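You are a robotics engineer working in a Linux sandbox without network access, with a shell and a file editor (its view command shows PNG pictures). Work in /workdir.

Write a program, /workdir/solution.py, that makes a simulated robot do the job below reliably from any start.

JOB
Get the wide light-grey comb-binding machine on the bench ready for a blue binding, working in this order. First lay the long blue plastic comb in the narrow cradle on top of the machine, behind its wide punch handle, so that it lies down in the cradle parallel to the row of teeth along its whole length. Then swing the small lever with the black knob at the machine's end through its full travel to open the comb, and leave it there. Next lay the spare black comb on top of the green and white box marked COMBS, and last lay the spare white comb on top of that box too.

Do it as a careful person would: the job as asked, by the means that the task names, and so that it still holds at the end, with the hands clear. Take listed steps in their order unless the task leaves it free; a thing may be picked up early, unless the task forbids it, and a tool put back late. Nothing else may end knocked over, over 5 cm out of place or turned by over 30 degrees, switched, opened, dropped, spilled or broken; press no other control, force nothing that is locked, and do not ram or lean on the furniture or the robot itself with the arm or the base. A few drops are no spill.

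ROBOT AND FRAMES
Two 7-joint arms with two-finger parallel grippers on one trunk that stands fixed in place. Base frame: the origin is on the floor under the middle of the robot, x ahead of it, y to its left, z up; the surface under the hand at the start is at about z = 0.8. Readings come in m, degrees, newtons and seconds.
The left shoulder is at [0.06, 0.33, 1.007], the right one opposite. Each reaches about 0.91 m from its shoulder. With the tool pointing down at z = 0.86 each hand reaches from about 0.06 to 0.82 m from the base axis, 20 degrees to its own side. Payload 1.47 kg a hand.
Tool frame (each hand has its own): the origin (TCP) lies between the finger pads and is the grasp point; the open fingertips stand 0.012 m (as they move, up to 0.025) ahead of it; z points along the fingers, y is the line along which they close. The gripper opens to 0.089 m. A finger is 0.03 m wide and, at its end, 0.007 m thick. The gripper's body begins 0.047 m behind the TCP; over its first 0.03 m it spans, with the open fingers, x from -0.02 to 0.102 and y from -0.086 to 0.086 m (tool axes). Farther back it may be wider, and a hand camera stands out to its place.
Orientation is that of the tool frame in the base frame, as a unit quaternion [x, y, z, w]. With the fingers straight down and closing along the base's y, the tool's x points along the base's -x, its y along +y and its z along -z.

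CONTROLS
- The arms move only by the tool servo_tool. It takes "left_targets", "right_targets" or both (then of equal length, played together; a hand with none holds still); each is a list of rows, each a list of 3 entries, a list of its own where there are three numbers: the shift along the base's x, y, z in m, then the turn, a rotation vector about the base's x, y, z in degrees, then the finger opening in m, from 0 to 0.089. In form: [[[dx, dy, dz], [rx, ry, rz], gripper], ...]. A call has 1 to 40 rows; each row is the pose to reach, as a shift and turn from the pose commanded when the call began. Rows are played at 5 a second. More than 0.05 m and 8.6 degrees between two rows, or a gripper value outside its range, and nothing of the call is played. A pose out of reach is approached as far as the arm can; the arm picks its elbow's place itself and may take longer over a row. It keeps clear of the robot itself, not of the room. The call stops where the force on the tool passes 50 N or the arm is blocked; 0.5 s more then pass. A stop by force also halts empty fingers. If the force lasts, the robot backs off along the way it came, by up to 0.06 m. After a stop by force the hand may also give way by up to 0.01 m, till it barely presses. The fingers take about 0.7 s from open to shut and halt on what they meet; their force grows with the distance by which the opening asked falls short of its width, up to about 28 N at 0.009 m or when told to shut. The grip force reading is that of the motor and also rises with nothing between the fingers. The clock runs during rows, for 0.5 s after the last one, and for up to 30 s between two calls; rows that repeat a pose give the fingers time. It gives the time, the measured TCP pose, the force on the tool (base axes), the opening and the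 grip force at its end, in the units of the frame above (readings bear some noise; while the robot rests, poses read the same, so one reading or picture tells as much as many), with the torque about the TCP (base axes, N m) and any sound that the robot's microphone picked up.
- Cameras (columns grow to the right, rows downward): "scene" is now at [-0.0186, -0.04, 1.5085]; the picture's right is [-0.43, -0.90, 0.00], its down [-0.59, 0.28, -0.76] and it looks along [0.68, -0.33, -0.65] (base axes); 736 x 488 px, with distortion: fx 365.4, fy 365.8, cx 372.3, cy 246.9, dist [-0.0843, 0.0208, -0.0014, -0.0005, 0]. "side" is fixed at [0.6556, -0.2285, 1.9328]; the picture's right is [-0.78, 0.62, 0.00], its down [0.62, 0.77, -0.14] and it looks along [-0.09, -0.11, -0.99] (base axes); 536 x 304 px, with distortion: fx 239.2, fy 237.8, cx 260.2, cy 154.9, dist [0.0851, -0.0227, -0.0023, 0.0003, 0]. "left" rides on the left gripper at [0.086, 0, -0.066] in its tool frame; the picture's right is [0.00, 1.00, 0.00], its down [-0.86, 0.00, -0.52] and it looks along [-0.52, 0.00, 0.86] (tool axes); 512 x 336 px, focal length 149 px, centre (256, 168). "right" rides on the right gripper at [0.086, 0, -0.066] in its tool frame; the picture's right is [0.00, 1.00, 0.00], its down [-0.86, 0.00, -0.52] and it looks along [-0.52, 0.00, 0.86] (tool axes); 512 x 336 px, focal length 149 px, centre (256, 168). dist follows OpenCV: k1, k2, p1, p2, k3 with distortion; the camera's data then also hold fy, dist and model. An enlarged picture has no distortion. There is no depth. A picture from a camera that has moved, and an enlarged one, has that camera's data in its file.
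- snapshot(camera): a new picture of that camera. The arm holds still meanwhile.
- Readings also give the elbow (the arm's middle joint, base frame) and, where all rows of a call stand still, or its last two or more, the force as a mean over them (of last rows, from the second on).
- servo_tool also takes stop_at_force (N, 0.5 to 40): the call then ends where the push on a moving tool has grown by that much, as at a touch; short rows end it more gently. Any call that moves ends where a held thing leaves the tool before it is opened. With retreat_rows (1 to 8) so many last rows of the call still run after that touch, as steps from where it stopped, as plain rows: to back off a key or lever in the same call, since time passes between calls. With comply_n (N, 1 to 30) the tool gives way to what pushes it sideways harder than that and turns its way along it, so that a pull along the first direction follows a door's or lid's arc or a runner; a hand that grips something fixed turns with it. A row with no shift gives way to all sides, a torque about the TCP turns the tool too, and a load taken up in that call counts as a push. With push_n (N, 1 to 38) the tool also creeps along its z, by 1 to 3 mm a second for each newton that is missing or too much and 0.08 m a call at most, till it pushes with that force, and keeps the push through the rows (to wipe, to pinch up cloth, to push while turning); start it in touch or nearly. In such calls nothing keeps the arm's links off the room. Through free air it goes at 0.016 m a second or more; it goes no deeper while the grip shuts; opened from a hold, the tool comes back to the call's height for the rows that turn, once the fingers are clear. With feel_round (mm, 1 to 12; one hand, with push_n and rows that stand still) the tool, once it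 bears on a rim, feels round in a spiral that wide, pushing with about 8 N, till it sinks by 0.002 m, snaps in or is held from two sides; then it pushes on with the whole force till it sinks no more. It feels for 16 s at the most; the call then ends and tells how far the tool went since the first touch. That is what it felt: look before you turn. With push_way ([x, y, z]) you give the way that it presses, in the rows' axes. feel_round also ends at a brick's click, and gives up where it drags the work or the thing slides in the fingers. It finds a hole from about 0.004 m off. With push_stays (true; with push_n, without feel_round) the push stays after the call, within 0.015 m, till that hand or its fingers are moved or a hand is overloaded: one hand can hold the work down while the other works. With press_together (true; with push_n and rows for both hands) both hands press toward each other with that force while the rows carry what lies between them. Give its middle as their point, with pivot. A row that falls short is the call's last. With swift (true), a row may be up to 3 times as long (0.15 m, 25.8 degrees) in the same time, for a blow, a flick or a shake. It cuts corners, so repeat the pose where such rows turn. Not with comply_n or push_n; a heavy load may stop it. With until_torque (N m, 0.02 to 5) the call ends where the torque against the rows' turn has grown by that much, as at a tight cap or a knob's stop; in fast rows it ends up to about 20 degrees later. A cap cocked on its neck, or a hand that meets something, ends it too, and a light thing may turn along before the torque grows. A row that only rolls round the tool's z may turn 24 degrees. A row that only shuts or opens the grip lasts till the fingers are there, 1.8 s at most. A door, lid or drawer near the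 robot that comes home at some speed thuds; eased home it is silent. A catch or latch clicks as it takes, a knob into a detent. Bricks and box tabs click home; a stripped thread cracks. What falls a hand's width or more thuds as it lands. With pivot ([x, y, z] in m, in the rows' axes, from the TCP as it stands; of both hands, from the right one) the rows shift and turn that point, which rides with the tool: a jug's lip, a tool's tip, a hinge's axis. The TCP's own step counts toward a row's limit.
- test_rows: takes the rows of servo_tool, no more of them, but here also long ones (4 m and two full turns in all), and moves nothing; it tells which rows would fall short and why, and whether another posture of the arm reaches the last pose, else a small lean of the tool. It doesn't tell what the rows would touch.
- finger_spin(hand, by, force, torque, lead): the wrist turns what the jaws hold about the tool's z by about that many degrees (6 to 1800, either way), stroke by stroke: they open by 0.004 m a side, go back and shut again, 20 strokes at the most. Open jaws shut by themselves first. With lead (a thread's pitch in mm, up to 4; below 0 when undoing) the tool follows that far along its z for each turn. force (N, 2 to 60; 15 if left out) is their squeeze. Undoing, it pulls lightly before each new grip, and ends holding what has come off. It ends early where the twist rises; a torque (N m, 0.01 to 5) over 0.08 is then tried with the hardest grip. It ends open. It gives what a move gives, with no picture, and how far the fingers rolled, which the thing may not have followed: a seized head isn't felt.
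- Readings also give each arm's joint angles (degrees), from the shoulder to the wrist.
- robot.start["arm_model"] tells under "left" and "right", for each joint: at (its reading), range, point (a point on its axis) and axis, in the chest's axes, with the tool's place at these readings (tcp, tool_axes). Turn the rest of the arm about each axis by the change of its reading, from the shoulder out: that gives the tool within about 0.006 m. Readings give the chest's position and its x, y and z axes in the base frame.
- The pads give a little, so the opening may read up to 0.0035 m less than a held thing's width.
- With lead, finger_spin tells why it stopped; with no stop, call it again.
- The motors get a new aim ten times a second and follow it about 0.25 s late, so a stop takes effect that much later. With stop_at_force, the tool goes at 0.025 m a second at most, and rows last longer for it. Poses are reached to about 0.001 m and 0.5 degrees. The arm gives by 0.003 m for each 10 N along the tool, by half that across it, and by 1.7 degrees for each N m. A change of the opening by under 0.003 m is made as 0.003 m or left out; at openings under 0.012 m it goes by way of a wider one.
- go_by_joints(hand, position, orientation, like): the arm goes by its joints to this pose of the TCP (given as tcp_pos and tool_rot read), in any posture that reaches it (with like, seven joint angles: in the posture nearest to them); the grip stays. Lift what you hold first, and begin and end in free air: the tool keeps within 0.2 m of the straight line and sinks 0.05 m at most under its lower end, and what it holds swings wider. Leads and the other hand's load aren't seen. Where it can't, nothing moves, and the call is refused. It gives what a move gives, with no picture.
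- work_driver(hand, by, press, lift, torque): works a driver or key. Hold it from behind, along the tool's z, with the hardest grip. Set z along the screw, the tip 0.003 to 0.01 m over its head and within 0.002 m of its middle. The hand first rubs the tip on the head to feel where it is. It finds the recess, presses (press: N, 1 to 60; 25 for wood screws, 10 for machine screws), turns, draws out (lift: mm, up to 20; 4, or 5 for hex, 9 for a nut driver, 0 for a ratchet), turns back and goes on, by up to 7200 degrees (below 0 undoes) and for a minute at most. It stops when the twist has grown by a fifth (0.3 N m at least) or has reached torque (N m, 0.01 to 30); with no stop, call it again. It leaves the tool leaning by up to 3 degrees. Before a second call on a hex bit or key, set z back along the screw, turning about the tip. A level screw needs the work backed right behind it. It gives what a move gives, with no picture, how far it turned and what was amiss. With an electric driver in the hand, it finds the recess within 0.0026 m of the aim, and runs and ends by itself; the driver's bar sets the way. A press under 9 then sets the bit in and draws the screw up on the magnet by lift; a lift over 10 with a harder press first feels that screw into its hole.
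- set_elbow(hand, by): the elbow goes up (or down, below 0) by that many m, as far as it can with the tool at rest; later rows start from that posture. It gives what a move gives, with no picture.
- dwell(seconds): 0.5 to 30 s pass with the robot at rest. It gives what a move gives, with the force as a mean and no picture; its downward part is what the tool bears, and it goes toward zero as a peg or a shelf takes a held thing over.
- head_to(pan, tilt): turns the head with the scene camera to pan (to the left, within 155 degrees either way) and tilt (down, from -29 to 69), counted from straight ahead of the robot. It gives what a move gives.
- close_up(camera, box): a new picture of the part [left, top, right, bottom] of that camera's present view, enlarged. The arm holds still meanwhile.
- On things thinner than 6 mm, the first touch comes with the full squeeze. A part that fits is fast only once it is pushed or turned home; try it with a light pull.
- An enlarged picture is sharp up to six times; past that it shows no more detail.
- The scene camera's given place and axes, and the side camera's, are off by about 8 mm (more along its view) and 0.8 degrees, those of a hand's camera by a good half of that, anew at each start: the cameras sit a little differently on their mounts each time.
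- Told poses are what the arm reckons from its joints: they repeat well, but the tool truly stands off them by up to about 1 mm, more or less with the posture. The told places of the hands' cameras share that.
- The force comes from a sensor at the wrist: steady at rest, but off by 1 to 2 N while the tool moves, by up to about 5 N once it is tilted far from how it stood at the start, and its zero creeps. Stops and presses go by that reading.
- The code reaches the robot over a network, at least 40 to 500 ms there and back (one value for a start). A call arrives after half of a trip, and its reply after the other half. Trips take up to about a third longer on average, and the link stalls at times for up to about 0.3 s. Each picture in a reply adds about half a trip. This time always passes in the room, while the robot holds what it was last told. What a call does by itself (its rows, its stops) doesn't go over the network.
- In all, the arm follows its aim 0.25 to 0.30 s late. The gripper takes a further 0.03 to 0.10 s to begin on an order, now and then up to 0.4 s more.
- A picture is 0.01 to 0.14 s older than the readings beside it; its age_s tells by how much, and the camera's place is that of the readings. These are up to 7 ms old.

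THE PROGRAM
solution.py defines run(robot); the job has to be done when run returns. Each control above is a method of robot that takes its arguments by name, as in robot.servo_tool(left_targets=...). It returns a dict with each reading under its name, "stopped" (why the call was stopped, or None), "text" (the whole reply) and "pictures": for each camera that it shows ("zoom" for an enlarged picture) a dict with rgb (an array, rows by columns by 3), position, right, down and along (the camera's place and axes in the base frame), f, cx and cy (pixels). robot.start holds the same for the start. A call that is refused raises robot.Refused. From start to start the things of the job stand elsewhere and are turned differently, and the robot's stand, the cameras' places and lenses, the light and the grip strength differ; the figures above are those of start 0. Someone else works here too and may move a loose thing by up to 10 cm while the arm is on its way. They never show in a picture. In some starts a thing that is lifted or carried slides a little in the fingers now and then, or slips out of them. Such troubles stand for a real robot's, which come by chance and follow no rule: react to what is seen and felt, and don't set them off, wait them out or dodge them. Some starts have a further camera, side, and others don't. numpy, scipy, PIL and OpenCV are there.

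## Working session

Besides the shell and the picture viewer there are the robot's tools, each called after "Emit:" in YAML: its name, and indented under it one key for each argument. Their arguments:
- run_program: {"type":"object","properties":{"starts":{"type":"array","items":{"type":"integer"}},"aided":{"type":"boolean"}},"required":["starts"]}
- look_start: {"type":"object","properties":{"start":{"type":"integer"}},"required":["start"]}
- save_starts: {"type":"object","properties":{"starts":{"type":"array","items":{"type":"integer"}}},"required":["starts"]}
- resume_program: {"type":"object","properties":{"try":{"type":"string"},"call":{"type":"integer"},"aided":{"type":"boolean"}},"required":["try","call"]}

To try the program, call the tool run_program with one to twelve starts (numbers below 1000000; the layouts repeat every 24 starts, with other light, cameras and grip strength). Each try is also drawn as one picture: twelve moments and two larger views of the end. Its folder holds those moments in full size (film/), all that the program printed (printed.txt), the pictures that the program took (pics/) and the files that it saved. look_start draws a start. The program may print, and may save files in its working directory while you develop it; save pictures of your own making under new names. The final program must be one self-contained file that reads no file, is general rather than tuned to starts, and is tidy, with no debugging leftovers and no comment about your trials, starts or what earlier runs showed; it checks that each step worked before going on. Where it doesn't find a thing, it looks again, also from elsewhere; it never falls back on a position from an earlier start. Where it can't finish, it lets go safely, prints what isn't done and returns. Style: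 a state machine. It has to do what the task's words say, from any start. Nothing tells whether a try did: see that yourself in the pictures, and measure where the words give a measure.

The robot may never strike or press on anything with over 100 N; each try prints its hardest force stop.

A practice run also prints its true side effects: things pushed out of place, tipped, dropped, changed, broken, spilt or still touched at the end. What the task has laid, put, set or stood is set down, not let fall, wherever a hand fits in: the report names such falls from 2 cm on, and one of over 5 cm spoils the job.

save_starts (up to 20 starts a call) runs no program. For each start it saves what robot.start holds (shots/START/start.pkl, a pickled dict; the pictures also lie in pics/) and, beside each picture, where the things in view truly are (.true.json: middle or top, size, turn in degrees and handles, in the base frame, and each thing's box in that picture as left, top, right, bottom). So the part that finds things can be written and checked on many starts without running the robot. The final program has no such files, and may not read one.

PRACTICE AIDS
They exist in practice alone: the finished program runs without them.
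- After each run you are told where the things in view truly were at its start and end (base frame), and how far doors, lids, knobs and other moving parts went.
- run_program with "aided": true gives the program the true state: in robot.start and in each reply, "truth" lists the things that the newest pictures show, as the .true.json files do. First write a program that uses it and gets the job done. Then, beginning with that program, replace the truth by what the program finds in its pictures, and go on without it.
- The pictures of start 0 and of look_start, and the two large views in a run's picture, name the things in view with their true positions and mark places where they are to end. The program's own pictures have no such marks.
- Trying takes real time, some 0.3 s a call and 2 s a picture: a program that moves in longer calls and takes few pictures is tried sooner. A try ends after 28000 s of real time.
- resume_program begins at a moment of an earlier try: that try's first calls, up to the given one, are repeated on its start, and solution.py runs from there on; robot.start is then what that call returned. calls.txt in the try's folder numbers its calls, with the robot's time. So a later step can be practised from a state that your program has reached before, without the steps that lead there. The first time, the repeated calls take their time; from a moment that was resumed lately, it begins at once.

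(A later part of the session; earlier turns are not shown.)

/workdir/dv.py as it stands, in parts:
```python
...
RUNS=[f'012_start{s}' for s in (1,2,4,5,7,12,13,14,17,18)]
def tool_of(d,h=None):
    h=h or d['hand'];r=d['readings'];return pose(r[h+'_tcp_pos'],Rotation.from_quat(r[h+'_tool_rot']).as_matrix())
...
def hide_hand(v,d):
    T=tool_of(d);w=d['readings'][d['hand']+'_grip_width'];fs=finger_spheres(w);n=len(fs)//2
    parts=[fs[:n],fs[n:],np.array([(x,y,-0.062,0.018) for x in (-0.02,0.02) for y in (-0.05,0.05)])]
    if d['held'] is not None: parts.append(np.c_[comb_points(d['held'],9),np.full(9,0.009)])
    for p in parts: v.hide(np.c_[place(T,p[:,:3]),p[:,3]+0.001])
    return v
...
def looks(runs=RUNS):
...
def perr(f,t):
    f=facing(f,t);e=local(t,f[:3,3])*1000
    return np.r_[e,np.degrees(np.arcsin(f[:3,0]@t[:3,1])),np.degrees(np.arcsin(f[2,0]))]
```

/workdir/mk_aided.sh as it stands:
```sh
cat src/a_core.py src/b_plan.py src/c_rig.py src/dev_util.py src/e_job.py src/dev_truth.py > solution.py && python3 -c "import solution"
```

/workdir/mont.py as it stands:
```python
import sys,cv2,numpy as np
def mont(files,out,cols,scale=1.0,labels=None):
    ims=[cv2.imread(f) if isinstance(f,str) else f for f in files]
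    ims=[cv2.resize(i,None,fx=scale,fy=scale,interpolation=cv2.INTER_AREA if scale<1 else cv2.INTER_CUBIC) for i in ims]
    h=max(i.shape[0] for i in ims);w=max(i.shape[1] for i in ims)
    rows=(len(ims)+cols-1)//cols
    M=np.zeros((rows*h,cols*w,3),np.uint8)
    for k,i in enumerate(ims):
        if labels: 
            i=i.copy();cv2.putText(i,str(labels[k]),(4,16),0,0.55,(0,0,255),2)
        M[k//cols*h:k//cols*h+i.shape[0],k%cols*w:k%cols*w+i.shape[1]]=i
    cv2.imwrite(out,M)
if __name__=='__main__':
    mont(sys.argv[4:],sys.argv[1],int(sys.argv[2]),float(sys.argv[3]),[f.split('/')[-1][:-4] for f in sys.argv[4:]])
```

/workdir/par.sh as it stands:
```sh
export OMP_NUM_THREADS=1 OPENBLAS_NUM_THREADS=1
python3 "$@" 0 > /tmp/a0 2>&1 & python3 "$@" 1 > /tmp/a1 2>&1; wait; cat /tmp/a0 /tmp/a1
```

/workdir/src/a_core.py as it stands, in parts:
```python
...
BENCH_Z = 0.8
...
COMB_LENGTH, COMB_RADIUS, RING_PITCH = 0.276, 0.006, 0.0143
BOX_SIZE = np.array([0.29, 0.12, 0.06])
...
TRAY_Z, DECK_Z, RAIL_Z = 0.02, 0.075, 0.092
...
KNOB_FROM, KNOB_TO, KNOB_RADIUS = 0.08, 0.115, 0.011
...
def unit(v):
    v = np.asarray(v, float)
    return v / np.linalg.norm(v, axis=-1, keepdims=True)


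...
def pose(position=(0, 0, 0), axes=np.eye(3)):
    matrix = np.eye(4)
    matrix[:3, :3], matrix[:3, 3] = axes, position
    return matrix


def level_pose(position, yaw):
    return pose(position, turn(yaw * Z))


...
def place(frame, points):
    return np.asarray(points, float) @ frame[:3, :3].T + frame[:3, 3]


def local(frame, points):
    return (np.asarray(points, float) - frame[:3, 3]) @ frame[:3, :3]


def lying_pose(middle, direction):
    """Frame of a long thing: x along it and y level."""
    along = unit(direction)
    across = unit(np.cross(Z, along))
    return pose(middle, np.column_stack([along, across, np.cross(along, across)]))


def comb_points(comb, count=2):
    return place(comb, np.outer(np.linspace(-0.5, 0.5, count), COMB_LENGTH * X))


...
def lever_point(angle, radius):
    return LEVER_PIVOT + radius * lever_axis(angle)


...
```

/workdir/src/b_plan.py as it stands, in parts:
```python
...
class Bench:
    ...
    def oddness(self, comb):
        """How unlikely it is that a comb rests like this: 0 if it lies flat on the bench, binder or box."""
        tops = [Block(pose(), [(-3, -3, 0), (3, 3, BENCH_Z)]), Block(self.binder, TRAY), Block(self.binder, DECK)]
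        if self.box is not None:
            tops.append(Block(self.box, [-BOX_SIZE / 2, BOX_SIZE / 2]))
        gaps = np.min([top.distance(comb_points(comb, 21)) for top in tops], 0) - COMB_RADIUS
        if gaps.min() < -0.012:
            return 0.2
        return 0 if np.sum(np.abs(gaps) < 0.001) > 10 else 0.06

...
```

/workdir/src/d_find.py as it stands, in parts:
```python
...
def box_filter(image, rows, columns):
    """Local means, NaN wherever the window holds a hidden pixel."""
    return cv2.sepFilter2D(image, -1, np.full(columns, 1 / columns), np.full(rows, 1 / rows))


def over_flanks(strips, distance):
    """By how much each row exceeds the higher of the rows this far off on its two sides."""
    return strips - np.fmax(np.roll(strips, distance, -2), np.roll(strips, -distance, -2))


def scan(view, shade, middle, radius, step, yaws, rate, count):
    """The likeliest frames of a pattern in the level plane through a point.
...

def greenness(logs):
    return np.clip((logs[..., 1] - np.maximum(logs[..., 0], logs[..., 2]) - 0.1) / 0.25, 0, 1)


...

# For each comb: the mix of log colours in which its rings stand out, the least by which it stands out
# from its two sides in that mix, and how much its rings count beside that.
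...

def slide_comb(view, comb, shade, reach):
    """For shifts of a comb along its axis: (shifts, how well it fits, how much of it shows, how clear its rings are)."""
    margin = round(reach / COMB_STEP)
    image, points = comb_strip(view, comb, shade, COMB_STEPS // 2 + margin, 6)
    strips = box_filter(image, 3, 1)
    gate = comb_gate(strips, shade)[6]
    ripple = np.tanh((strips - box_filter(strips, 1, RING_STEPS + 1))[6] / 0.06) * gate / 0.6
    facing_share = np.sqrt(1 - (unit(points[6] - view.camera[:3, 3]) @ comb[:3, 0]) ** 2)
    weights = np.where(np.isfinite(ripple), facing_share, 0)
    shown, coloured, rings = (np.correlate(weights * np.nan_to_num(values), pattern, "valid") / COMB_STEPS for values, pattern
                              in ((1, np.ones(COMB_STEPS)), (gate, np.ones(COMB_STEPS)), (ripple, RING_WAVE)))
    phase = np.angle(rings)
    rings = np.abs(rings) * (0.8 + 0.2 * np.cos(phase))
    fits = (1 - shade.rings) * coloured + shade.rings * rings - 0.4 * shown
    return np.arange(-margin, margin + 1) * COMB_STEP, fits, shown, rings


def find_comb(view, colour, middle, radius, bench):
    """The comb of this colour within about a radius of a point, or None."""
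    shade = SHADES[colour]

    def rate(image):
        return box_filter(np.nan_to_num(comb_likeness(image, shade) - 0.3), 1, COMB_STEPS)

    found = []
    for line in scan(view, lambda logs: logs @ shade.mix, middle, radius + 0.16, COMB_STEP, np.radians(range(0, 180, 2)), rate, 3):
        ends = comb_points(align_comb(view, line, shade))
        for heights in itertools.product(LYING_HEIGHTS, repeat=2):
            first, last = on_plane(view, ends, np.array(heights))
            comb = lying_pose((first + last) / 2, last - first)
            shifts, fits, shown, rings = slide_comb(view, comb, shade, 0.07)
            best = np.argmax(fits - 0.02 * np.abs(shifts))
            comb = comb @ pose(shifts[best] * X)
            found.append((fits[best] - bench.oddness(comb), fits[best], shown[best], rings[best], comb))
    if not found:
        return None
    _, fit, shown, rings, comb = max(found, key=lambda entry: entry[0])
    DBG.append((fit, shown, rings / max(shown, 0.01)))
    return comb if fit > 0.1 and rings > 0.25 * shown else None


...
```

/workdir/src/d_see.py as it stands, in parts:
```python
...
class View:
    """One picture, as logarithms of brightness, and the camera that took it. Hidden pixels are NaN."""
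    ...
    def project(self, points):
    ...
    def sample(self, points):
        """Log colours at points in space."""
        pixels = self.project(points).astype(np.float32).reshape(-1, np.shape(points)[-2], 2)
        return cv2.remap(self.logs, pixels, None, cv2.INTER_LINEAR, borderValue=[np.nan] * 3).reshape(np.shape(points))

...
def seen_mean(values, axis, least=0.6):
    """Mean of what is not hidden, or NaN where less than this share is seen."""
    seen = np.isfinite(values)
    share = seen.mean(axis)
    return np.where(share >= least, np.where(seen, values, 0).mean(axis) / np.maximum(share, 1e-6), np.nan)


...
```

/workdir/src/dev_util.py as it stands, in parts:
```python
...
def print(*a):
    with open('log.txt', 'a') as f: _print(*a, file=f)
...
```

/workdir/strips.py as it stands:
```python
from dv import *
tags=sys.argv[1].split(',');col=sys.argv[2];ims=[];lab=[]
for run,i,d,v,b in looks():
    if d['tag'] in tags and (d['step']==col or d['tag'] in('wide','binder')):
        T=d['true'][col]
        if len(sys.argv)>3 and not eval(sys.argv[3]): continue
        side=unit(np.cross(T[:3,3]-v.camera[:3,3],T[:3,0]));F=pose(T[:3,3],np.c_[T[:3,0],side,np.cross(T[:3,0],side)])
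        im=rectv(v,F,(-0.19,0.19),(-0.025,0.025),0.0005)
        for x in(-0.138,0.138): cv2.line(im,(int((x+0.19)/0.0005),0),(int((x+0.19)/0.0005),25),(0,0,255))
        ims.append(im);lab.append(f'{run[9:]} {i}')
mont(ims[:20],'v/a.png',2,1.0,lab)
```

```bash
cd /workdir && python3 - <<'EOF'
s=open('src/d_find.py').read()
old=s[s.index('# For each comb: the mix'):]
new='''# For each comb: a value of log colours that is high on it, the least such value, the least by which it
# exceeds what lies to both its sides, and how much its rings count beside that.
Shade = collections.namedtuple("Shade", "of level contrast rings")
SHADES = {"blue": Shade(lambda logs: logs[..., 2] - logs[..., 0], 0.3, 0.2, 0.2),
          "black": Shade(lambda logs: -logs.max(-1), -np.log(125), 0.15, 0.25),
          "white": Shade(lambda logs: logs.min(-1), np.log(85), -0.8, 1)}
RING_STEPS = 6
COMB_STEP = RING_PITCH / RING_STEPS
COMB_STEPS = 2 * round(COMB_LENGTH / COMB_STEP / 2) + 1
RING_WAVE = np.exp(2j * np.pi * (np.arange(COMB_STEPS) - COMB_STEPS // 2) / RING_STEPS)
LYING_HEIGHTS = BENCH_Z + COMB_RADIUS + np.array([0, TRAY_Z, 0.04, BOX_SIZE[2], DECK_Z, RAIL_Z])
Sighting = collections.namedtuple("Sighting", "comb fit shown rings")


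def comb_likeness(image, shade):
    """How much each pixel looks like a part of a comb that runs along the rows, from 0 to 1."""
    strips = box_filter(image, 3, 1)
    body = box_filter(np.maximum(image, np.maximum(np.roll(image, 1, 0), np.roll(image, -1, 0))), 1, RING_STEPS + 1)
    plain = box_filter(strips, 1, RING_STEPS + 1)
    standing_out = body - plain + over_flanks(plain, 5)
    gate = np.clip(np.minimum(body - shade.level, standing_out - shade.contrast) / 0.35, 0, 1)
    wave = RING_WAVE[:2 * RING_STEPS] / RING_STEPS
    swing = np.hypot(*(cv2.filter2D(strips, -1, part[None]) for part in (wave.real, wave.imag)))
    swing -= np.fmin(np.roll(swing, 5, 0), np.roll(swing, -5, 0))
    return gate * (1 - shade.rings + shade.rings * np.nan_to_num(np.clip(swing, 0, None) / (np.abs(swing) + 0.05)))


def comb_strip(view, comb, length, width):
    """Log colours and points round a comb, as the camera faces them: rows across it, columns along it."""
    side = unit(np.cross(comb[:3, 3] - view.camera[:3, 3], comb[:3, 0]))
    along, across = (np.arange(-count, count + 1) * COMB_STEP for count in (length, width))
    points = comb[:3, 3] + along[:, None] * comb[:3, 0] + across[:, None, None] * side
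    return view.sample(points), points


def on_plane(view, points, heights):
    """Where the camera's rays through points reach these heights."""
    rays = points - view.camera[:3, 3]
    return view.camera[:3, 3] + rays * ((heights - view.camera[2, 3]) / rays[:, 2])[:, None]


def align_comb(view, comb, shade):
    """Shifts and turns a comb's axis, at its height, onto the middle of what looks like a comb beside it."""
    for _ in range(2):
        logs, points = comb_strip(view, comb, COMB_STEPS // 2, 12)
        likeness = ndimage.gaussian_filter1d(np.nan_to_num(comb_likeness(shade.of(logs), shade)), 1.2, axis=0)
        ends = np.array(list(itertools.product(np.arange(8, 16.1, 0.25), repeat=2)))
        rows = np.linspace(ends[:, 0], ends[:, 1], COMB_STEPS, axis=1)
        scores = ndimage.map_coordinates(likeness, [rows, np.broadcast_to(np.arange(COMB_STEPS), rows.shape)], order=2)
        best = ends[np.argmax(scores.mean(1) - 1e-4 * np.sum((ends - 12) ** 2, 1))] - 12
        axis = points[12, [0, -1]]
        first, last = on_plane(view, axis + np.outer(best, points[13, 0] - points[12, 0]), axis[:, 2])
        comb = lying_pose((first + last) / 2, last - first)
    return comb


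def slide_comb(view, comb, shade, reach, stay=0.02):
    """The best sighting of a comb shifted along its axis; stay is what a metre of shift costs."""
    margin = round(reach / COMB_STEP)
    logs, points = comb_strip(view, comb, COMB_STEPS // 2 + margin, 7)
    likeness = comb_likeness(shade.of(logs), shade)[7]
    middle = logs[6:9].mean(0).astype(np.float32)
    ripple = np.tanh((middle - box_filter(middle, RING_STEPS + 1, 1))[:, 1] / 0.06) / 0.6
    squareness = 1 - (unit(points[7] - view.camera[:3, 3]) @ comb[:3, 0]) ** 2
    weights = np.where(np.isfinite(likeness), squareness, 0) / COMB_STEPS
    shown, like = (np.convolve(weights * np.nan_to_num(values), np.ones(COMB_STEPS), "valid") for values in (1, likeness))
    rings = np.correlate(weights * np.nan_to_num(ripple), RING_WAVE, "valid")
    shifts = np.arange(-margin, margin + 1) * COMB_STEP
    fits = like - 0.4 * shown + 0.2 * np.abs(rings)
    best = np.argmax(ndimage.gaussian_filter1d(fits, 1.5, mode="nearest") - stay * np.abs(shifts))
    return Sighting(comb @ pose(shifts[best] * X), fits[best], shown[best], abs(rings[best]) / max(shown[best], 0.01))


def find_comb(view, colour, middle, radius, bench):
    """The best sighting of the comb of this colour within about a radius of a point, or None."""
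    shade = SHADES[colour]

    def rate(image):
        return box_filter(np.nan_to_num(comb_likeness(image, shade) - 0.3), 1, COMB_STEPS)

    found = []
    for line in scan(view, shade.of, middle, radius + 0.16, COMB_STEP, np.radians(range(0, 180, 2)), rate, 5):
        ends = comb_points(align_comb(view, line, shade))
        for heights in itertools.product(LYING_HEIGHTS, repeat=2):
            first, last = on_plane(view, ends, np.array(heights))
            sighting = slide_comb(view, lying_pose((first + last) / 2, last - first), shade, 0.07)
            found.append((sighting.fit - bench.oddness(sighting.comb), sighting))
    DBG.append(found)
    return max(found, key=lambda entry: entry[0])[1] if found else None


DBG = []
'''
open('src/d_find.py','w').write(s.replace(old,new))
s=open('src/b_plan.py').read()
s=s.replace("""            return 0.2
        return 0 if np.sum(np.abs(gaps) < 0.001) > 10 else 0.06""","""            return 0.3
        return 0 if np.sum(np.abs(gaps) < 0.001) > 10 else 0.12""")
open('src/b_plan.py','w').write(s)
EOF
cat > t_comb.py <<'EOF'
from dv import *
rng=np.random.default_rng(1)
tags=sys.argv[1].split(',');runs=RUNS[int(sys.argv[2])::2];first=set()
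for run,i,d,v,b in looks(runs):
    if d['tag'] in tags:
        cols=['blue'] if d['tag']=='binder' else ['black','white'] if d['tag']=='wide' else [d['step']]
        for c in cols:
            T=d['true'][c];DBG.clear();t0=time.time()
            if d['tag'] in('wide','binder'): f=find_comb(v,c,place(b.binder,(-0.2,0.4 if c!='blue' else 0,COMB_RADIUS)),0.25,b)
            else: f=find_comb(v,c,T[:3,3]+[*rng.normal(0,0.01,2),0],0.1,b)
            ray=lambda C:unit(comb_points(C)-v.camera[:3,3]);n=unit(np.cross(*ray(T)))
            bad=max([e for e in DBG[0] if np.abs(ray(e[1].comb)@n).max()>0.04],key=lambda e:e[0],default=None)
            print(d['tag'][:4],c,run[9:],i,None if f is None else (perr(f.comb,T).round().astype(int).tolist(),np.round(f[1:],2).tolist()),'bad',None if bad is None else np.round([bad[0],*bad[1][2:]],2).tolist())
EOF
sh par.sh t_comb.py inspect,wide,binder | sort -s -k1,2
```

```text
bind blue 1 0 ([-2, -2, 0, 1, 0], [0.6, 0.98, 0.6]) bad [0.02, 0.03, 0.54]
bind blue 1 21 ([0, -1, 0, 1, 0], [0.68, 0.95, 1.11]) bad None
bind blue 4 0 ([0, -6, 0, 0, 0], [0.48, 0.98, 0.67]) bad [0.02, 0.03, 0.64]
bind blue 4 19 ([2, -3, 0, 0, 0], [0.66, 0.95, 1.1]) bad None
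bind blue 7 0 ([-3, -6, 0, 0, 0], [0.6, 0.98, 0.41]) bad [0.02, 0.05, 0.57]
bind blue 7 19 ([-1, -5, 0, -1, 0], [0.7, 0.95, 1.08]) bad None
bind blue 13 0 ([-2, -7, 0, 0, 0], [0.63, 0.98, 0.54]) bad [0.02, 0.03, 0.57]
bind blue 17 0 ([-4, -8, 0, 0, 0], [0.66, 0.98, 0.74]) bad None
bind blue 17 21 ([-1, -5, 0, 1, 0], [0.68, 0.95, 1.08]) bad None
bind blue 2 0 ([2, -1, 0, 0, 0], [0.63, 0.98, 0.57]) bad None
bind blue 2 19 ([1, -2, 0, 0, 0], [0.69, 0.95, 1.01]) bad None
bind blue 5 0 ([0, -5, 0, 0, 0], [0.6, 0.98, 0.44]) bad None
bind blue 5 22 ([-1, -5, 0, 1, 0], [0.69, 0.95, 1.06]) bad None
bind blue 12 0 ([-3, -3, 0, 0, 0], [0.63, 0.98, 0.55]) bad None
bind blue 12 19 ([-1, -2, 0, 0, 0], [0.72, 0.95, 1.11]) bad None
bind blue 14 0 ([-3, -2, 0, -1, 0], [0.58, 0.98, 0.39]) bad None
bind blue 14 19 ([-3, -2, 0, 0, 0], [0.67, 0.95, 1.1]) bad None
bind blue 18 0 ([0, -3, 0, 0, 0], [0.62, 0.98, 0.52]) bad None
insp black 1 15 ([4, -2, 0, -1, 0], [0.52, 0.87, 0.34]) bad [0.32, 0.92, 0.09]
insp black 4 13 ([0, -4, 0, -1, 0], [0.5, 0.85, 0.36]) bad [0.26, 0.64, 0.17]
insp black 7 13 ([3, -1, 0, 0, 0], [0.59, 0.87, 0.6]) bad [0.19, 0.8, 0.16]
insp black 17 13 ([23, -104, -60, 0, 0], [0.68, 0.92, 1.0]) bad [0.68, 0.92, 1.0]
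insp black 2 13 ([2, -1, 0, 0, 0], [0.64, 0.85, 1.02]) bad [0.22, 0.69, 0.1]
insp black 5 11 ([1, -1, 0, 1, 0], [0.67, 0.9, 0.94]) bad [0.27, 0.38, 0.76]
insp black 5 16 ([3, -5, 0, -1, 0], [0.51, 0.87, 0.41]) bad None
insp black 12 13 ([0, 2, 0, 0, 0], [0.63, 0.85, 0.94]) bad [0.15, 0.84, 0.31]
insp black 14 13 ([1, -4, 0, 0, 0], [0.58, 0.93, 0.59]) bad [0.07, 0.18, 0.18]
insp blue 1 3 ([-4, -3, 0, 1, 0], [0.48, 0.77, 0.37]) bad None
insp blue 1 8 ([-1, -2, 0, 0, 0], [0.61, 0.87, 0.96]) bad None
insp blue 4 6 ([1, 0, 0, 1, 0], [0.59, 0.86, 1.03]) bad None
insp blue 7 6 ([-4, 0, 0, 1, 0], [0.62, 0.87, 0.98]) bad None
insp blue 13 6 ([-2, -2, 0, 1, 0], [0.6, 0.86, 0.99]) bad None
insp blue 17 6 ([-4, -1, 0, 1, 0], [0.6, 0.88, 0.93]) bad None
insp blue 2 6 ([1, -2, 0, 1, 0], [0.62, 0.86, 0.96]) bad None
insp blue 5 6 ([-1, -1, 0, 2, 0], [0.61, 0.87, 1.02]) bad None
insp blue 12 6 ([1, -4, 0, 0, 0], [0.68, 0.92, 0.98]) bad None
insp blue 14 6 ([2, 0, 0, 1, 0], [0.59, 0.86, 0.95]) bad None
insp blue 18 3 ([0, 0, 0, 1, 0], [0.54, 0.83, 0.56]) bad None
insp blue 18 8 ([2, -3, 0, 0, 0], [0.63, 0.87, 1.02]) bad None
insp white 1 20 ([2, 0, 0, -1, 0], [0.6, 0.86, 1.06]) bad [0.22, 0.79, 0.08]
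insp white 4 18 ([1, 2, 0, 0, 0], [0.61, 0.86, 1.09]) bad [0.33, 0.82, 0.21]
insp white 7 18 ([19, 1, 0, -1, 0], [0.57, 0.88, 0.87]) bad [0.2, 0.82, 0.08]
insp white 17 15 ([5, 0, 0, 1, 0], [0.62, 0.87, 1.04]) bad [0.18, 0.47, 0.03]
insp white 17 20 ([7, 0, 0, -1, 0], [0.59, 0.87, 0.94]) bad [0.19, 0.79, 0.11]
insp white 2 18 ([4, 1, 0, 0, 0], [0.6, 0.86, 0.96]) bad [0.19, 0.84, 0.1]
insp white 5 21 ([0, 0, 0, 0, 0], [0.61, 0.86, 1.0]) bad [0.22, 0.78, 0.08]
insp white 12 18 ([-5, 2, 0, -2, 0], [0.6, 0.85, 1.03]) bad [0.18, 0.83, 0.04]
insp white 14 18 ([-1, 0, 0, 0, 0], [0.7, 0.93, 1.11]) bad [0.22, 0.93, 0.05]
wide black 1 1 ([-1, 1, 0, 0, 0], [0.66, 0.93, 0.74]) bad [0.2, 0.49, 0.12]
wide black 4 1 ([1, 1, 0, 0, 0], [0.68, 0.96, 0.79]) bad [0.21, 0.5, 0.2]
wide black 7 1 ([2, -1, 0, 0, 0], [0.69, 0.93, 0.9]) bad None
wide black 13 1 ([4, 1, 0, 0, 0], [0.68, 0.91, 0.89]) bad None
wide black 17 1 ([-4, 43, 0, 2, 0], [0.71, 0.95, 1.04]) bad [0.71, 0.95, 1.04]
wide black 2 1 ([-1, 0, 0, 0, 0], [0.68, 0.96, 0.76]) bad None
wide black 5 1 ([2, -1, 0, 1, 0], [0.69, 0.93, 0.92]) bad None
wide black 12 1 ([-1, 2, 0, 0, 0], [0.68, 0.95, 0.82]) bad None
wide black 14 1 ([0, -3, 0, 0, 0], [0.69, 0.93, 0.84]) bad None
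wide black 18 1 ([-1, 1, 0, 0, 0], [0.69, 0.91, 0.92]) bad [0.2, 0.48, 0.14]
wide white 1 1 ([-3, 2, 0, 0, 0], [0.67, 0.94, 1.09]) bad [0.57, 0.95, 0.79]
wide white 4 1 ([-1, 0, 0, 1, 0], [0.67, 0.96, 1.1]) bad [0.15, 0.56, 0.31]
wide white 7 1 ([3, 1, 0, 0, 0], [0.65, 0.94, 1.05]) bad [0.59, 0.96, 0.91]
wide white 13 1 ([-1, 3, 0, 0, 0], [0.64, 0.94, 1.04]) bad [0.59, 0.93, 0.97]
wide white 17 1 ([13, -3, 0, 1, 0], [0.51, 0.89, 1.05]) bad [0.22, 0.52, 0.8]
wide white 2 1 ([-6, 1, 0, 0, 0], [0.67, 0.96, 0.98]) bad [0.59, 0.96, 0.87]
wide white 5 1 ([1, 0, 0, 1, 0], [0.65, 0.93, 1.1]) bad [0.56, 0.96, 0.84]
wide white 12 1 ([-8, 2, 0, 0, 0], [0.65, 0.96, 0.98]) bad [0.6, 0.96, 0.83]
wide white 14 1 ([-3, -1, 0, 0, 0], [0.66, 0.95, 1.02]) bad [0.57, 0.96, 0.83]
wide white 18 1 ([-8, 2, 0, 0, 0], [0.67, 0.95, 1.09]) bad [0.57, 0.96, 0.9]
```

```bash
cd /workdir && python3 strips.py wide black; cp v/a.png v/b.png; python3 strips.py wide white; python3 -c "
import cv2,numpy as np
cv2.imwrite('v/a.png',np.vstack([cv2.imread('v/b.png'),cv2.imread('v/a.png')]))"
```

```text
(no output)
```

View /workdir/v/a.png

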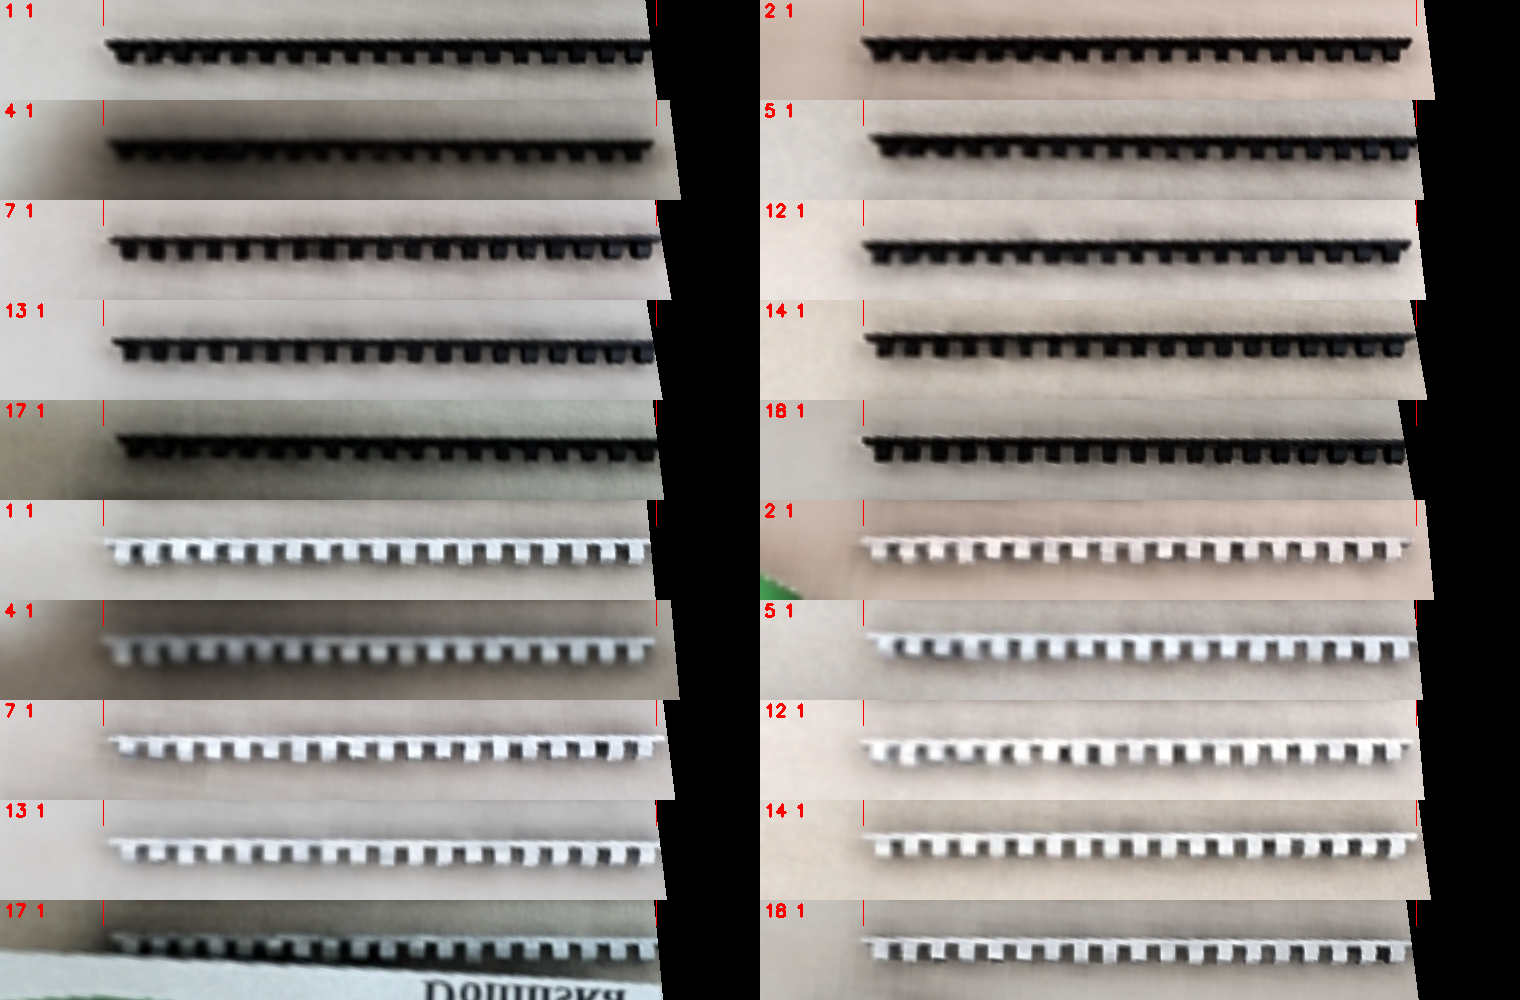

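```bash
cd /workdir && python3 - <<'EOF'
s=open('src/d_find.py').read()
old=s[s.index('def slide_comb'):]
new='''def slide_comb(view, comb, shade, reach):
    """The best sighting of a comb that may be shifted along its axis by up to this reach."""
    margin = round(reach / COMB_STEP)
    logs, points = comb_strip(view, comb, COMB_STEPS // 2 + margin, 7)
    likeness = comb_likeness(shade.of(logs), shade)[7]
    weights = np.where(np.isfinite(likeness), squareness(view, comb, points[7]), 0) / COMB_STEPS
    shown, like = (np.convolve(weights * np.nan_to_num(values), np.ones(COMB_STEPS), "valid") for values in (1, likeness))
    rings = np.abs(np.correlate(weights * ripple(logs[6:9, :, 1]), RING_WAVE, "valid"))
    shifts = np.arange(-margin, margin + 1) * COMB_STEP
    fits = like - 0.4 * shown + 0.2 * rings
    best = np.argmax(ndimage.gaussian_filter1d(fits, 1.5, mode="nearest") - 0.15 * np.abs(shifts))
    return Sighting(comb @ pose(shifts[best] * X), fits[best], shown[best], rings[best] / max(shown[best], 0.01))


def squareness(view, comb, points):
    """1 where the camera looks square at a comb, 0 where it looks along it."""
    return 1 - (unit(points - view.camera[:3, 3]) @ comb[:3, 0]) ** 2


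def ripple(rows):
    """What varies from ring to ring along some rows, scaled to about 1."""
    values = rows.mean(0, keepdims=True)
    return np.nan_to_num(np.tanh((values - box_filter(values, 1, RING_STEPS + 1))[0] / 0.06) / 0.6)


def ring_offset(view, comb, shade):
    """How far along a comb's axis, by under half their pitch, the rings nearest to the camera stand off."""
    logs, points = comb_strip(view, comb, COMB_STEPS // 2, 1)
    weights = np.isfinite(logs).all((0, 2)) * squareness(view, comb, points[1]) ** 6
    wave = np.sum(weights * ripple(shade.of(logs)) * RING_WAVE) / max(weights.sum(), 2 * RING_STEPS)
    DBG.append(abs(wave))
    return np.angle(wave) / (2 * np.pi) * RING_PITCH if abs(wave) > 0.5 else 0.0


def convincing(sighting):
    return sighting.shown > 0.6 and sighting.fit > 0.4 * sighting.shown and sighting.rings > 0.2


def find_comb(view, colour, middle, radius, bench):
    """The comb of this colour within about a radius of a point, or None."""
    shade = SHADES[colour]

    def rate(image):
        return box_filter(np.nan_to_num(comb_likeness(image, shade) - 0.3), 1, COMB_STEPS)

    def at_heights(ends, heights):
        first, last = on_plane(view, ends, np.array(heights))
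        return slide_comb(view, lying_pose((first + last) / 2, last - first), shade, 0.07)

    def rival_fit(comb):
        return max(slide_comb(view, align_comb(view, comb, other), other, 0).fit
                   for name, other in SHADES.items() if name != colour)

    found = []
    for line in scan(view, shade.of, middle, radius + 0.16, COMB_STEP, np.radians(range(0, 180, 2)), rate, 5):
        ends = comb_points(align_comb(view, line, shade))
        sighting = max((at_heights(ends, heights) for heights in itertools.product(LYING_HEIGHTS, repeat=2)),
                       key=lambda sighting: sighting.fit - bench.oddness(sighting.comb))
        if convincing(sighting):
            found.append((sighting.fit - bench.oddness(sighting.comb) - rival_fit(sighting.comb), sighting.comb))
    DBG.append(np.round([f[0] for f in found], 2).tolist())
    return max(found, key=lambda entry: entry[0])[1] if found else None


DBG = []
'''
open('src/d_find.py','w').write(s.replace(old,new))
EOF
cat > t_near.py <<'EOF'
from dv import *
rng=np.random.default_rng(1)
tags=sys.argv[1].split(',');runs=RUNS[int(sys.argv[2])::2]
for run,i,d,v,b in looks(runs):
    if d['tag'] in tags:
        c=d['step'];T=d['true'][c];DBG.clear();sh=SHADES[c]
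        if d['held'] is not None:
            M=v.camera;v=View(d['pics'][-1]);v.camera=M;hide_hand(v,dict(d,held=None));G=tool_of(d)@d['held'];A=G
        else:
            G=T@level_pose([*rng.normal(0,0.002,2),0],rng.normal(0,0.01));A=align_comb(v,G,sh)
        s=slide_comb(v,A,sh,0.07);o=ring_offset(v,A,sh)
        alt=[round(local(A,slide_comb(v,A@pose(x*X),sh,0.07).comb[:3,3])[0]*1000) for x in(-0.04,0.04)]
        print(d['tag'][:4],c,run[9:],i,perr(A@pose(o*X),T).round(1).tolist(),'amp %.2f'%DBG[0],'box',round(local(A,s.comb[:3,3])[0]*1000),alt,np.round(s[1:],2).tolist())
EOF
sh par.sh t_near.py hover,lifted,target | sort -s -k1,2 | grep -v 'targ [bw][lh][ai]\|lift [bw][lh][ai]'
```

```text
hove black 1 11 [-0.7, -0.3, 0.0, -0.9, 0.0] amp 0.75 box 5 [5, 7] [0.4, 0.63, 0.42]
hove black 4 9 [-0.8, -0.5, 0.0, -0.4, 0.0] amp 0.77 box 0 [-2, -1] [0.42, 0.66, 0.4]
hove black 7 9 [1.6, -0.6, 0.0, -0.5, 0.0] amp 0.87 box 7 [8, 9] [0.52, 0.73, 0.71]
hove black 13 9 [4.2, 0.7, 0.0, -0.1, 0.0] amp 0.07 box -7 [-7, -5] [0.18, 0.26, 0.71]
hove black 17 9 [0.5, 0.2, 0.0, -0.0, 0.0] amp 0.87 box 0 [1, 2] [0.44, 0.65, 0.56]
hove black 2 9 [-0.2, -0.3, 0.0, -0.4, 0.0] amp 0.86 box 0 [1, 2] [0.43, 0.65, 0.47]
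hove black 5 9 [0.9, -0.3, 0.0, -0.3, 0.0] amp 0.86 box 10 [8, 9] [0.43, 0.63, 0.52]
hove black 5 12 [0.2, 0.1, 0.0, 0.1, 0.0] amp 0.80 box 5 [5, 9] [0.42, 0.64, 0.45]
hove black 12 9 [-0.5, -0.9, 0.0, -0.8, 0.0] amp 0.83 box 10 [8, 11] [0.41, 0.64, 0.41]
hove black 14 9 [-0.4, -1.7, 0.0, -0.4, 0.0] amp 0.82 box 0 [-2, -1] [0.48, 0.71, 0.54]
hove black 18 11 [0.2, 1.3, 0.0, -0.0, 0.0] amp 0.12 box -2 [-2, -3] [0.19, 0.28, 0.56]
hove blue 1 2 [0.4, -1.3, 0.0, 0.7, 0.0] amp 0.91 box -5 [-7, -5] [0.45, 0.67, 0.63]
hove blue 1 4 [0.3, -1.4, 0.0, 0.6, 0.0] amp 0.85 box -2 [-4, -1] [0.45, 0.68, 0.58]
hove blue 4 2 [1.8, -1.8, 0.0, 0.6, 0.0] amp 0.87 box -5 [-9, -5] [0.46, 0.69, 0.65]
hove blue 7 2 [-0.3, -1.0, 0.0, -0.2, 0.0] amp 0.75 box 0 [-4, -1] [0.5, 0.69, 0.91]
hove blue 13 2 [0.4, -2.3, 0.0, 0.8, 0.0] amp 0.71 box -5 [-9, -5] [0.47, 0.67, 0.84]
hove blue 17 2 [0.3, -2.4, 0.0, 1.2, 0.0] amp 0.86 box -5 [-9, -5] [0.47, 0.7, 0.71]
hove blue 2 2 [0.7, -1.6, 0.0, 0.6, 0.0] amp 0.16 box -2 [-7, -3] [0.47, 0.69, 0.9]
hove blue 5 2 [-0.6, -2.0, 0.0, 0.9, 0.0] amp 0.83 box -7 [-9, -8] [0.5, 0.7, 0.84]
hove blue 12 2 [-0.5, -2.5, 0.0, -0.8, 0.0] amp 0.35 box 0 [1, 4] [0.46, 0.67, 0.86]
hove blue 14 2 [0.5, -0.7, 0.0, -0.1, 0.0] amp 0.91 box -7 [-9, -8] [0.49, 0.67, 0.85]
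hove blue 18 2 [1.6, -1.8, 0.0, 1.1, 0.0] amp 0.84 box 0 [-4, 2] [0.45, 0.68, 0.62]
hove blue 18 4 [-0.1, -1.6, 0.0, -0.2, 0.0] amp 0.97 box 0 [-2, 2] [0.46, 0.68, 0.58]
hove white 1 16 [-1.8, 1.5, 0.0, 0.2, 0.0] amp 1.06 box 10 [10, 14] [0.48, 0.67, 1.05]
hove white 4 14 [-1.6, 0.4, 0.0, 0.4, 0.0] amp 1.09 box 0 [-2, -1] [0.44, 0.71, 1.01]
hove white 7 14 [0.5, 1.0, 0.0, -0.1, 0.0] amp 0.91 box 0 [-2, 4] [0.47, 0.69, 0.93]
hove white 17 14 [-0.2, -0.1, 0.0, 0.9, 0.0] amp 1.04 box 0 [-9, 40] [0.36, 0.54, 1.0]
hove white 17 16 [-2.8, -0.9, 0.0, 1.3, 0.0] amp 1.01 box 7 [8, 11] [0.36, 0.55, 0.91]
hove white 2 14 [-1.3, 1.2, 0.0, -0.0, 0.0] amp 1.04 box -2 [-7, -3] [0.47, 0.7, 0.9]
hove white 5 17 [-0.0, 1.3, 0.0, 0.3, 0.0] amp 0.98 box 14 [15, 19] [0.47, 0.69, 0.97]
hove white 12 14 [-1.2, 0.7, 0.0, -0.2, 0.0] amp 1.02 box 0 [-7, 7] [0.46, 0.7, 0.84]
hove white 14 14 [-0.8, 0.3, 0.0, -0.2, 0.0] amp 1.01 box 2 [3, 7] [0.43, 0.63, 0.98]
lift blue 1 5 [-0.3, 1.3, -1.3, 0.2, -0.1] amp 0.96 box -14 [-23, -15] [0.15, 0.26, 0.61]
lift blue 4 3 [1.8, 0.5, -0.3, 0.2, -0.0] amp 0.86 box 0 [-16, 21] [0.15, 0.29, 0.72]
lift blue 7 3 [1.0, -0.3, 0.2, 0.2, 0.0] amp 0.99 box 5 [5, 30] [0.18, 0.29, 0.47]
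lift blue 13 3 [0.2, -0.1, 1.3, 0.1, 0.3] amp 0.91 box 60 [-40, 59] [0.07, 0.19, 0.44]
lift blue 17 3 [0.1, -0.3, 0.1, 0.2, 0.0] amp 0.97 box 0 [-19, 26] [0.14, 0.29, 0.71]
lift blue 2 3 [1.0, 0.9, 0.1, -0.0, 0.5] amp 0.98 box 69 [-2, 69] [0.09, 0.16, 0.88]
lift blue 5 3 [0.6, -0.8, 0.6, -0.3, -0.0] amp 1.00 box 60 [-28, 69] [0.09, 0.19, 0.76]
lift blue 12 3 [-0.5, -0.3, -0.6, -0.4, 0.1] amp 0.92 box -69 [-69, 40] [0.07, 0.17, 0.82]
lift blue 14 3 [0.1, -0.2, -0.4, 0.2, 0.0] amp 0.96 box 0 [-40, 35] [0.1, 0.27, 0.76]
lift blue 18 5 [0.0, 1.3, 0.1, 0.5, -0.2] amp 0.91 box 0 [-33, 14] [0.14, 0.27, 0.53]
targ blue 1 6 [0.1, -0.0, -1.7, 0.0, -0.1] amp 0.84 box 0 [-11, 30] [0.19, 0.27, 0.77]
targ blue 4 4 [1.1, 0.6, -0.7, 0.0, 0.0] amp 0.87 box 0 [-40, 21] [0.19, 0.29, 0.97]
targ blue 7 4 [-0.2, -0.9, 0.1, -0.2, 0.2] amp 0.85 box 0 [-11, 30] [0.2, 0.28, 0.84]
targ blue 13 4 [-0.5, -1.0, 1.6, 0.0, -0.0] amp 0.97 box 0 [-40, 28] [0.18, 0.25, 0.91]
targ blue 17 4 [1.4, -0.5, -0.1, 0.2, -0.0] amp 0.88 box 0 [-40, 26] [0.17, 0.29, 0.86]
targ blue 2 4 [0.4, 0.1, 0.2, -0.2, -0.1] amp 0.96 box 0 [-16, 23] [0.15, 0.29, 0.86]
targ blue 5 4 [0.8, -0.9, 1.0, -0.0, 0.1] amp 1.00 box 0 [-14, 28] [0.18, 0.3, 0.87]
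targ blue 12 4 [-0.3, 0.1, -0.7, 0.0, -0.2] amp 0.84 box 0 [-33, 40] [0.13, 0.25, 0.44]
targ blue 14 4 [0.1, 0.3, -0.6, 0.2, 0.2] amp 0.93 box 0 [-40, 30] [0.16, 0.26, 0.83]
targ blue 18 6 [0.1, 0.9, -0.4, 0.0, 0.1] amp 0.85 box 0 [-30, 40] [0.19, 0.27, 0.76]
```

```bash
cd /workdir && python3 - <<'EOF'
from dv import *
ims=[];lab=[]
for run,i,d,v,b in looks(['012_start1','012_start4','012_start13','012_start18']):
    if d['tag'] in('knob','lever') :
        im=np.ascontiguousarray(d['pics'][-1]['rgb'][...,::-1])
        for a in np.radians([0,35,70]):
            for r in (KNOB_FROM,KNOB_TO): cv2.circle(im,tuple(v.project(place(b.binder,lever_point(a,r))).round().astype(int).tolist()),2,(0,0,255),-1)
        ims.append(im);lab.append(f"{run[4:]} {i} {d['tag']}")
    if d['tag']=='binder' and i>0 and run in('012_start1','012_start4'):
        im=np.ascontiguousarray(d['pics'][-1]['rgb'][...,::-1]);ims.append(im);lab.append(f"{run[4:]} {i} {d['tag']}")
mont(ims[:9],'v/a.png',3,1.0,lab)
EOF
```

```text
(no output)
```

View /workdir/v/a.png

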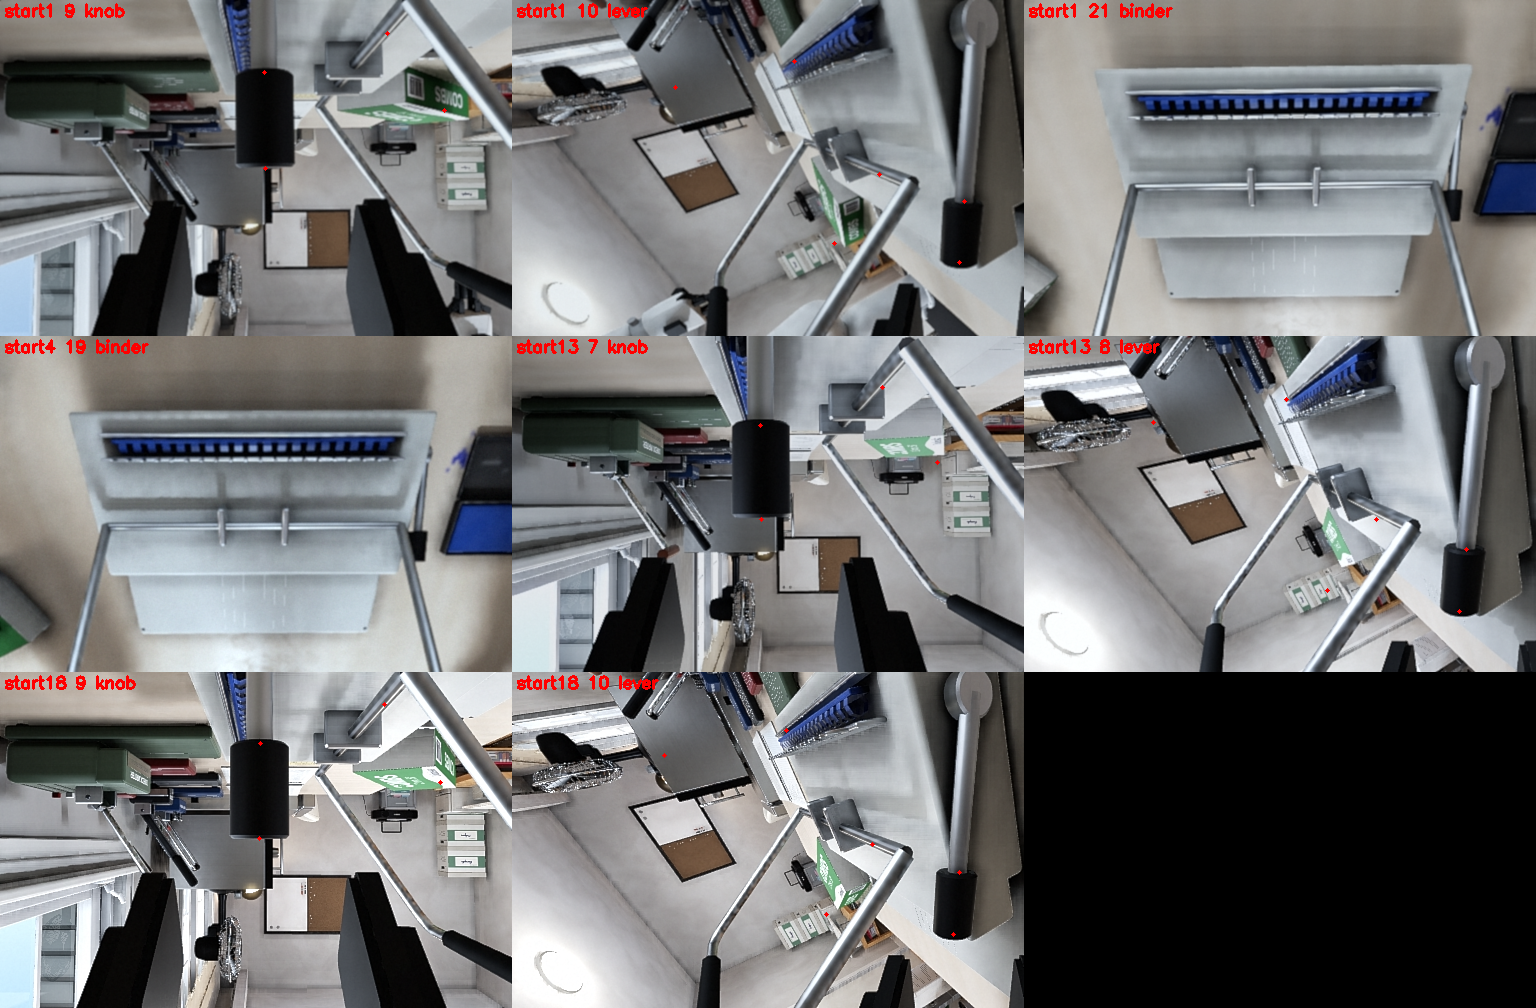

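```bash
cd /workdir && python3 - <<'EOF'
s=open('src/d_find.py').read()
new='''def find_lever(view, binder):
    """The lever's angle, by its black knob, or None."""
    angles = np.radians(np.arange(-8, 80, 0.5))
    radii = np.linspace(KNOB_FROM + 0.004, KNOB_TO - 0.004, 6)
    axes = place(binder, [[lever_point(angle, radius) for radius in radii] for angle in angles])
    sides = KNOB_RADIUS * unit(np.cross(axes - view.camera[:3, 3], axes[:, -1:] - axes[:, :1]))
    rows = [seen_mean(view.sample(axes + part * sides).max(-1), 1) for part in (-1.35, 1.35, -0.7, 0, 0.7)]
    darkness = ndimage.gaussian_filter1d(np.nan_to_num(np.min(rows[:2], 0) - np.max(rows[2:], 0)), 2)
    DBG.append(darkness.max())
    return angles[np.argmax(darkness)] if darkness.max() > 0.35 else None


def greenness'''
open('src/d_find.py','w').write(s.replace('def greenness',new,1))
EOF
cat > t_lev.py <<'EOF'
from dv import *
R=collections.defaultdict(list)
for run,i,d,v,b in looks():
    if d['tag'] in('knob','lever','binder'):
        DBG.clear();a=find_lever(v,b.binder)
        R[d['tag'],round(np.degrees(d['true']['lever']))].append((None if a is None else float(np.degrees(a).round(1)),round(float(DBG[0]),2)))
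for k in R: print(k,R[k])
EOF
python3 t_lev.py; sh par.sh t_comb.py wide 2>&1 | head -3
```

```text
('binder', 0) [(None, 0.13), (None, 0.08), (None, 0.25), (None, 0.21), (None, 0.03), (None, 0.18), (None, 0.34), (None, 0.03), (None, 0.17), (None, 0.27)]
('knob', 0) [(0.0, 1.2), (-0.5, 0.87), (0.5, 0.66), (0.5, 0.75), (0.5, 0.62), (0.0, 0.67), (0.0, 0.94)]
('lever', 70) [(70.5, 0.79), (70.0, 0.82), (71.0, 0.76), (71.0, 0.53), (71.0, 0.64), (71.0, 1.0), (70.0, 0.87)]
('binder', 70) [(68.5, 0.36), (70.5, 0.65), (71.5, 0.46), (None, 0.23), (66.5, 0.4), (67.5, 0.48), (None, 0.33), (None, 0.31)]
Traceback (most recent call last):
  File "/workdir/t_comb.py", line 12, in <module>
    bad=max([e for e in DBG[0] if np.abs(ray(e[1].comb)@n).max()>0.04],key=lambda e:e[0],default=None)
```

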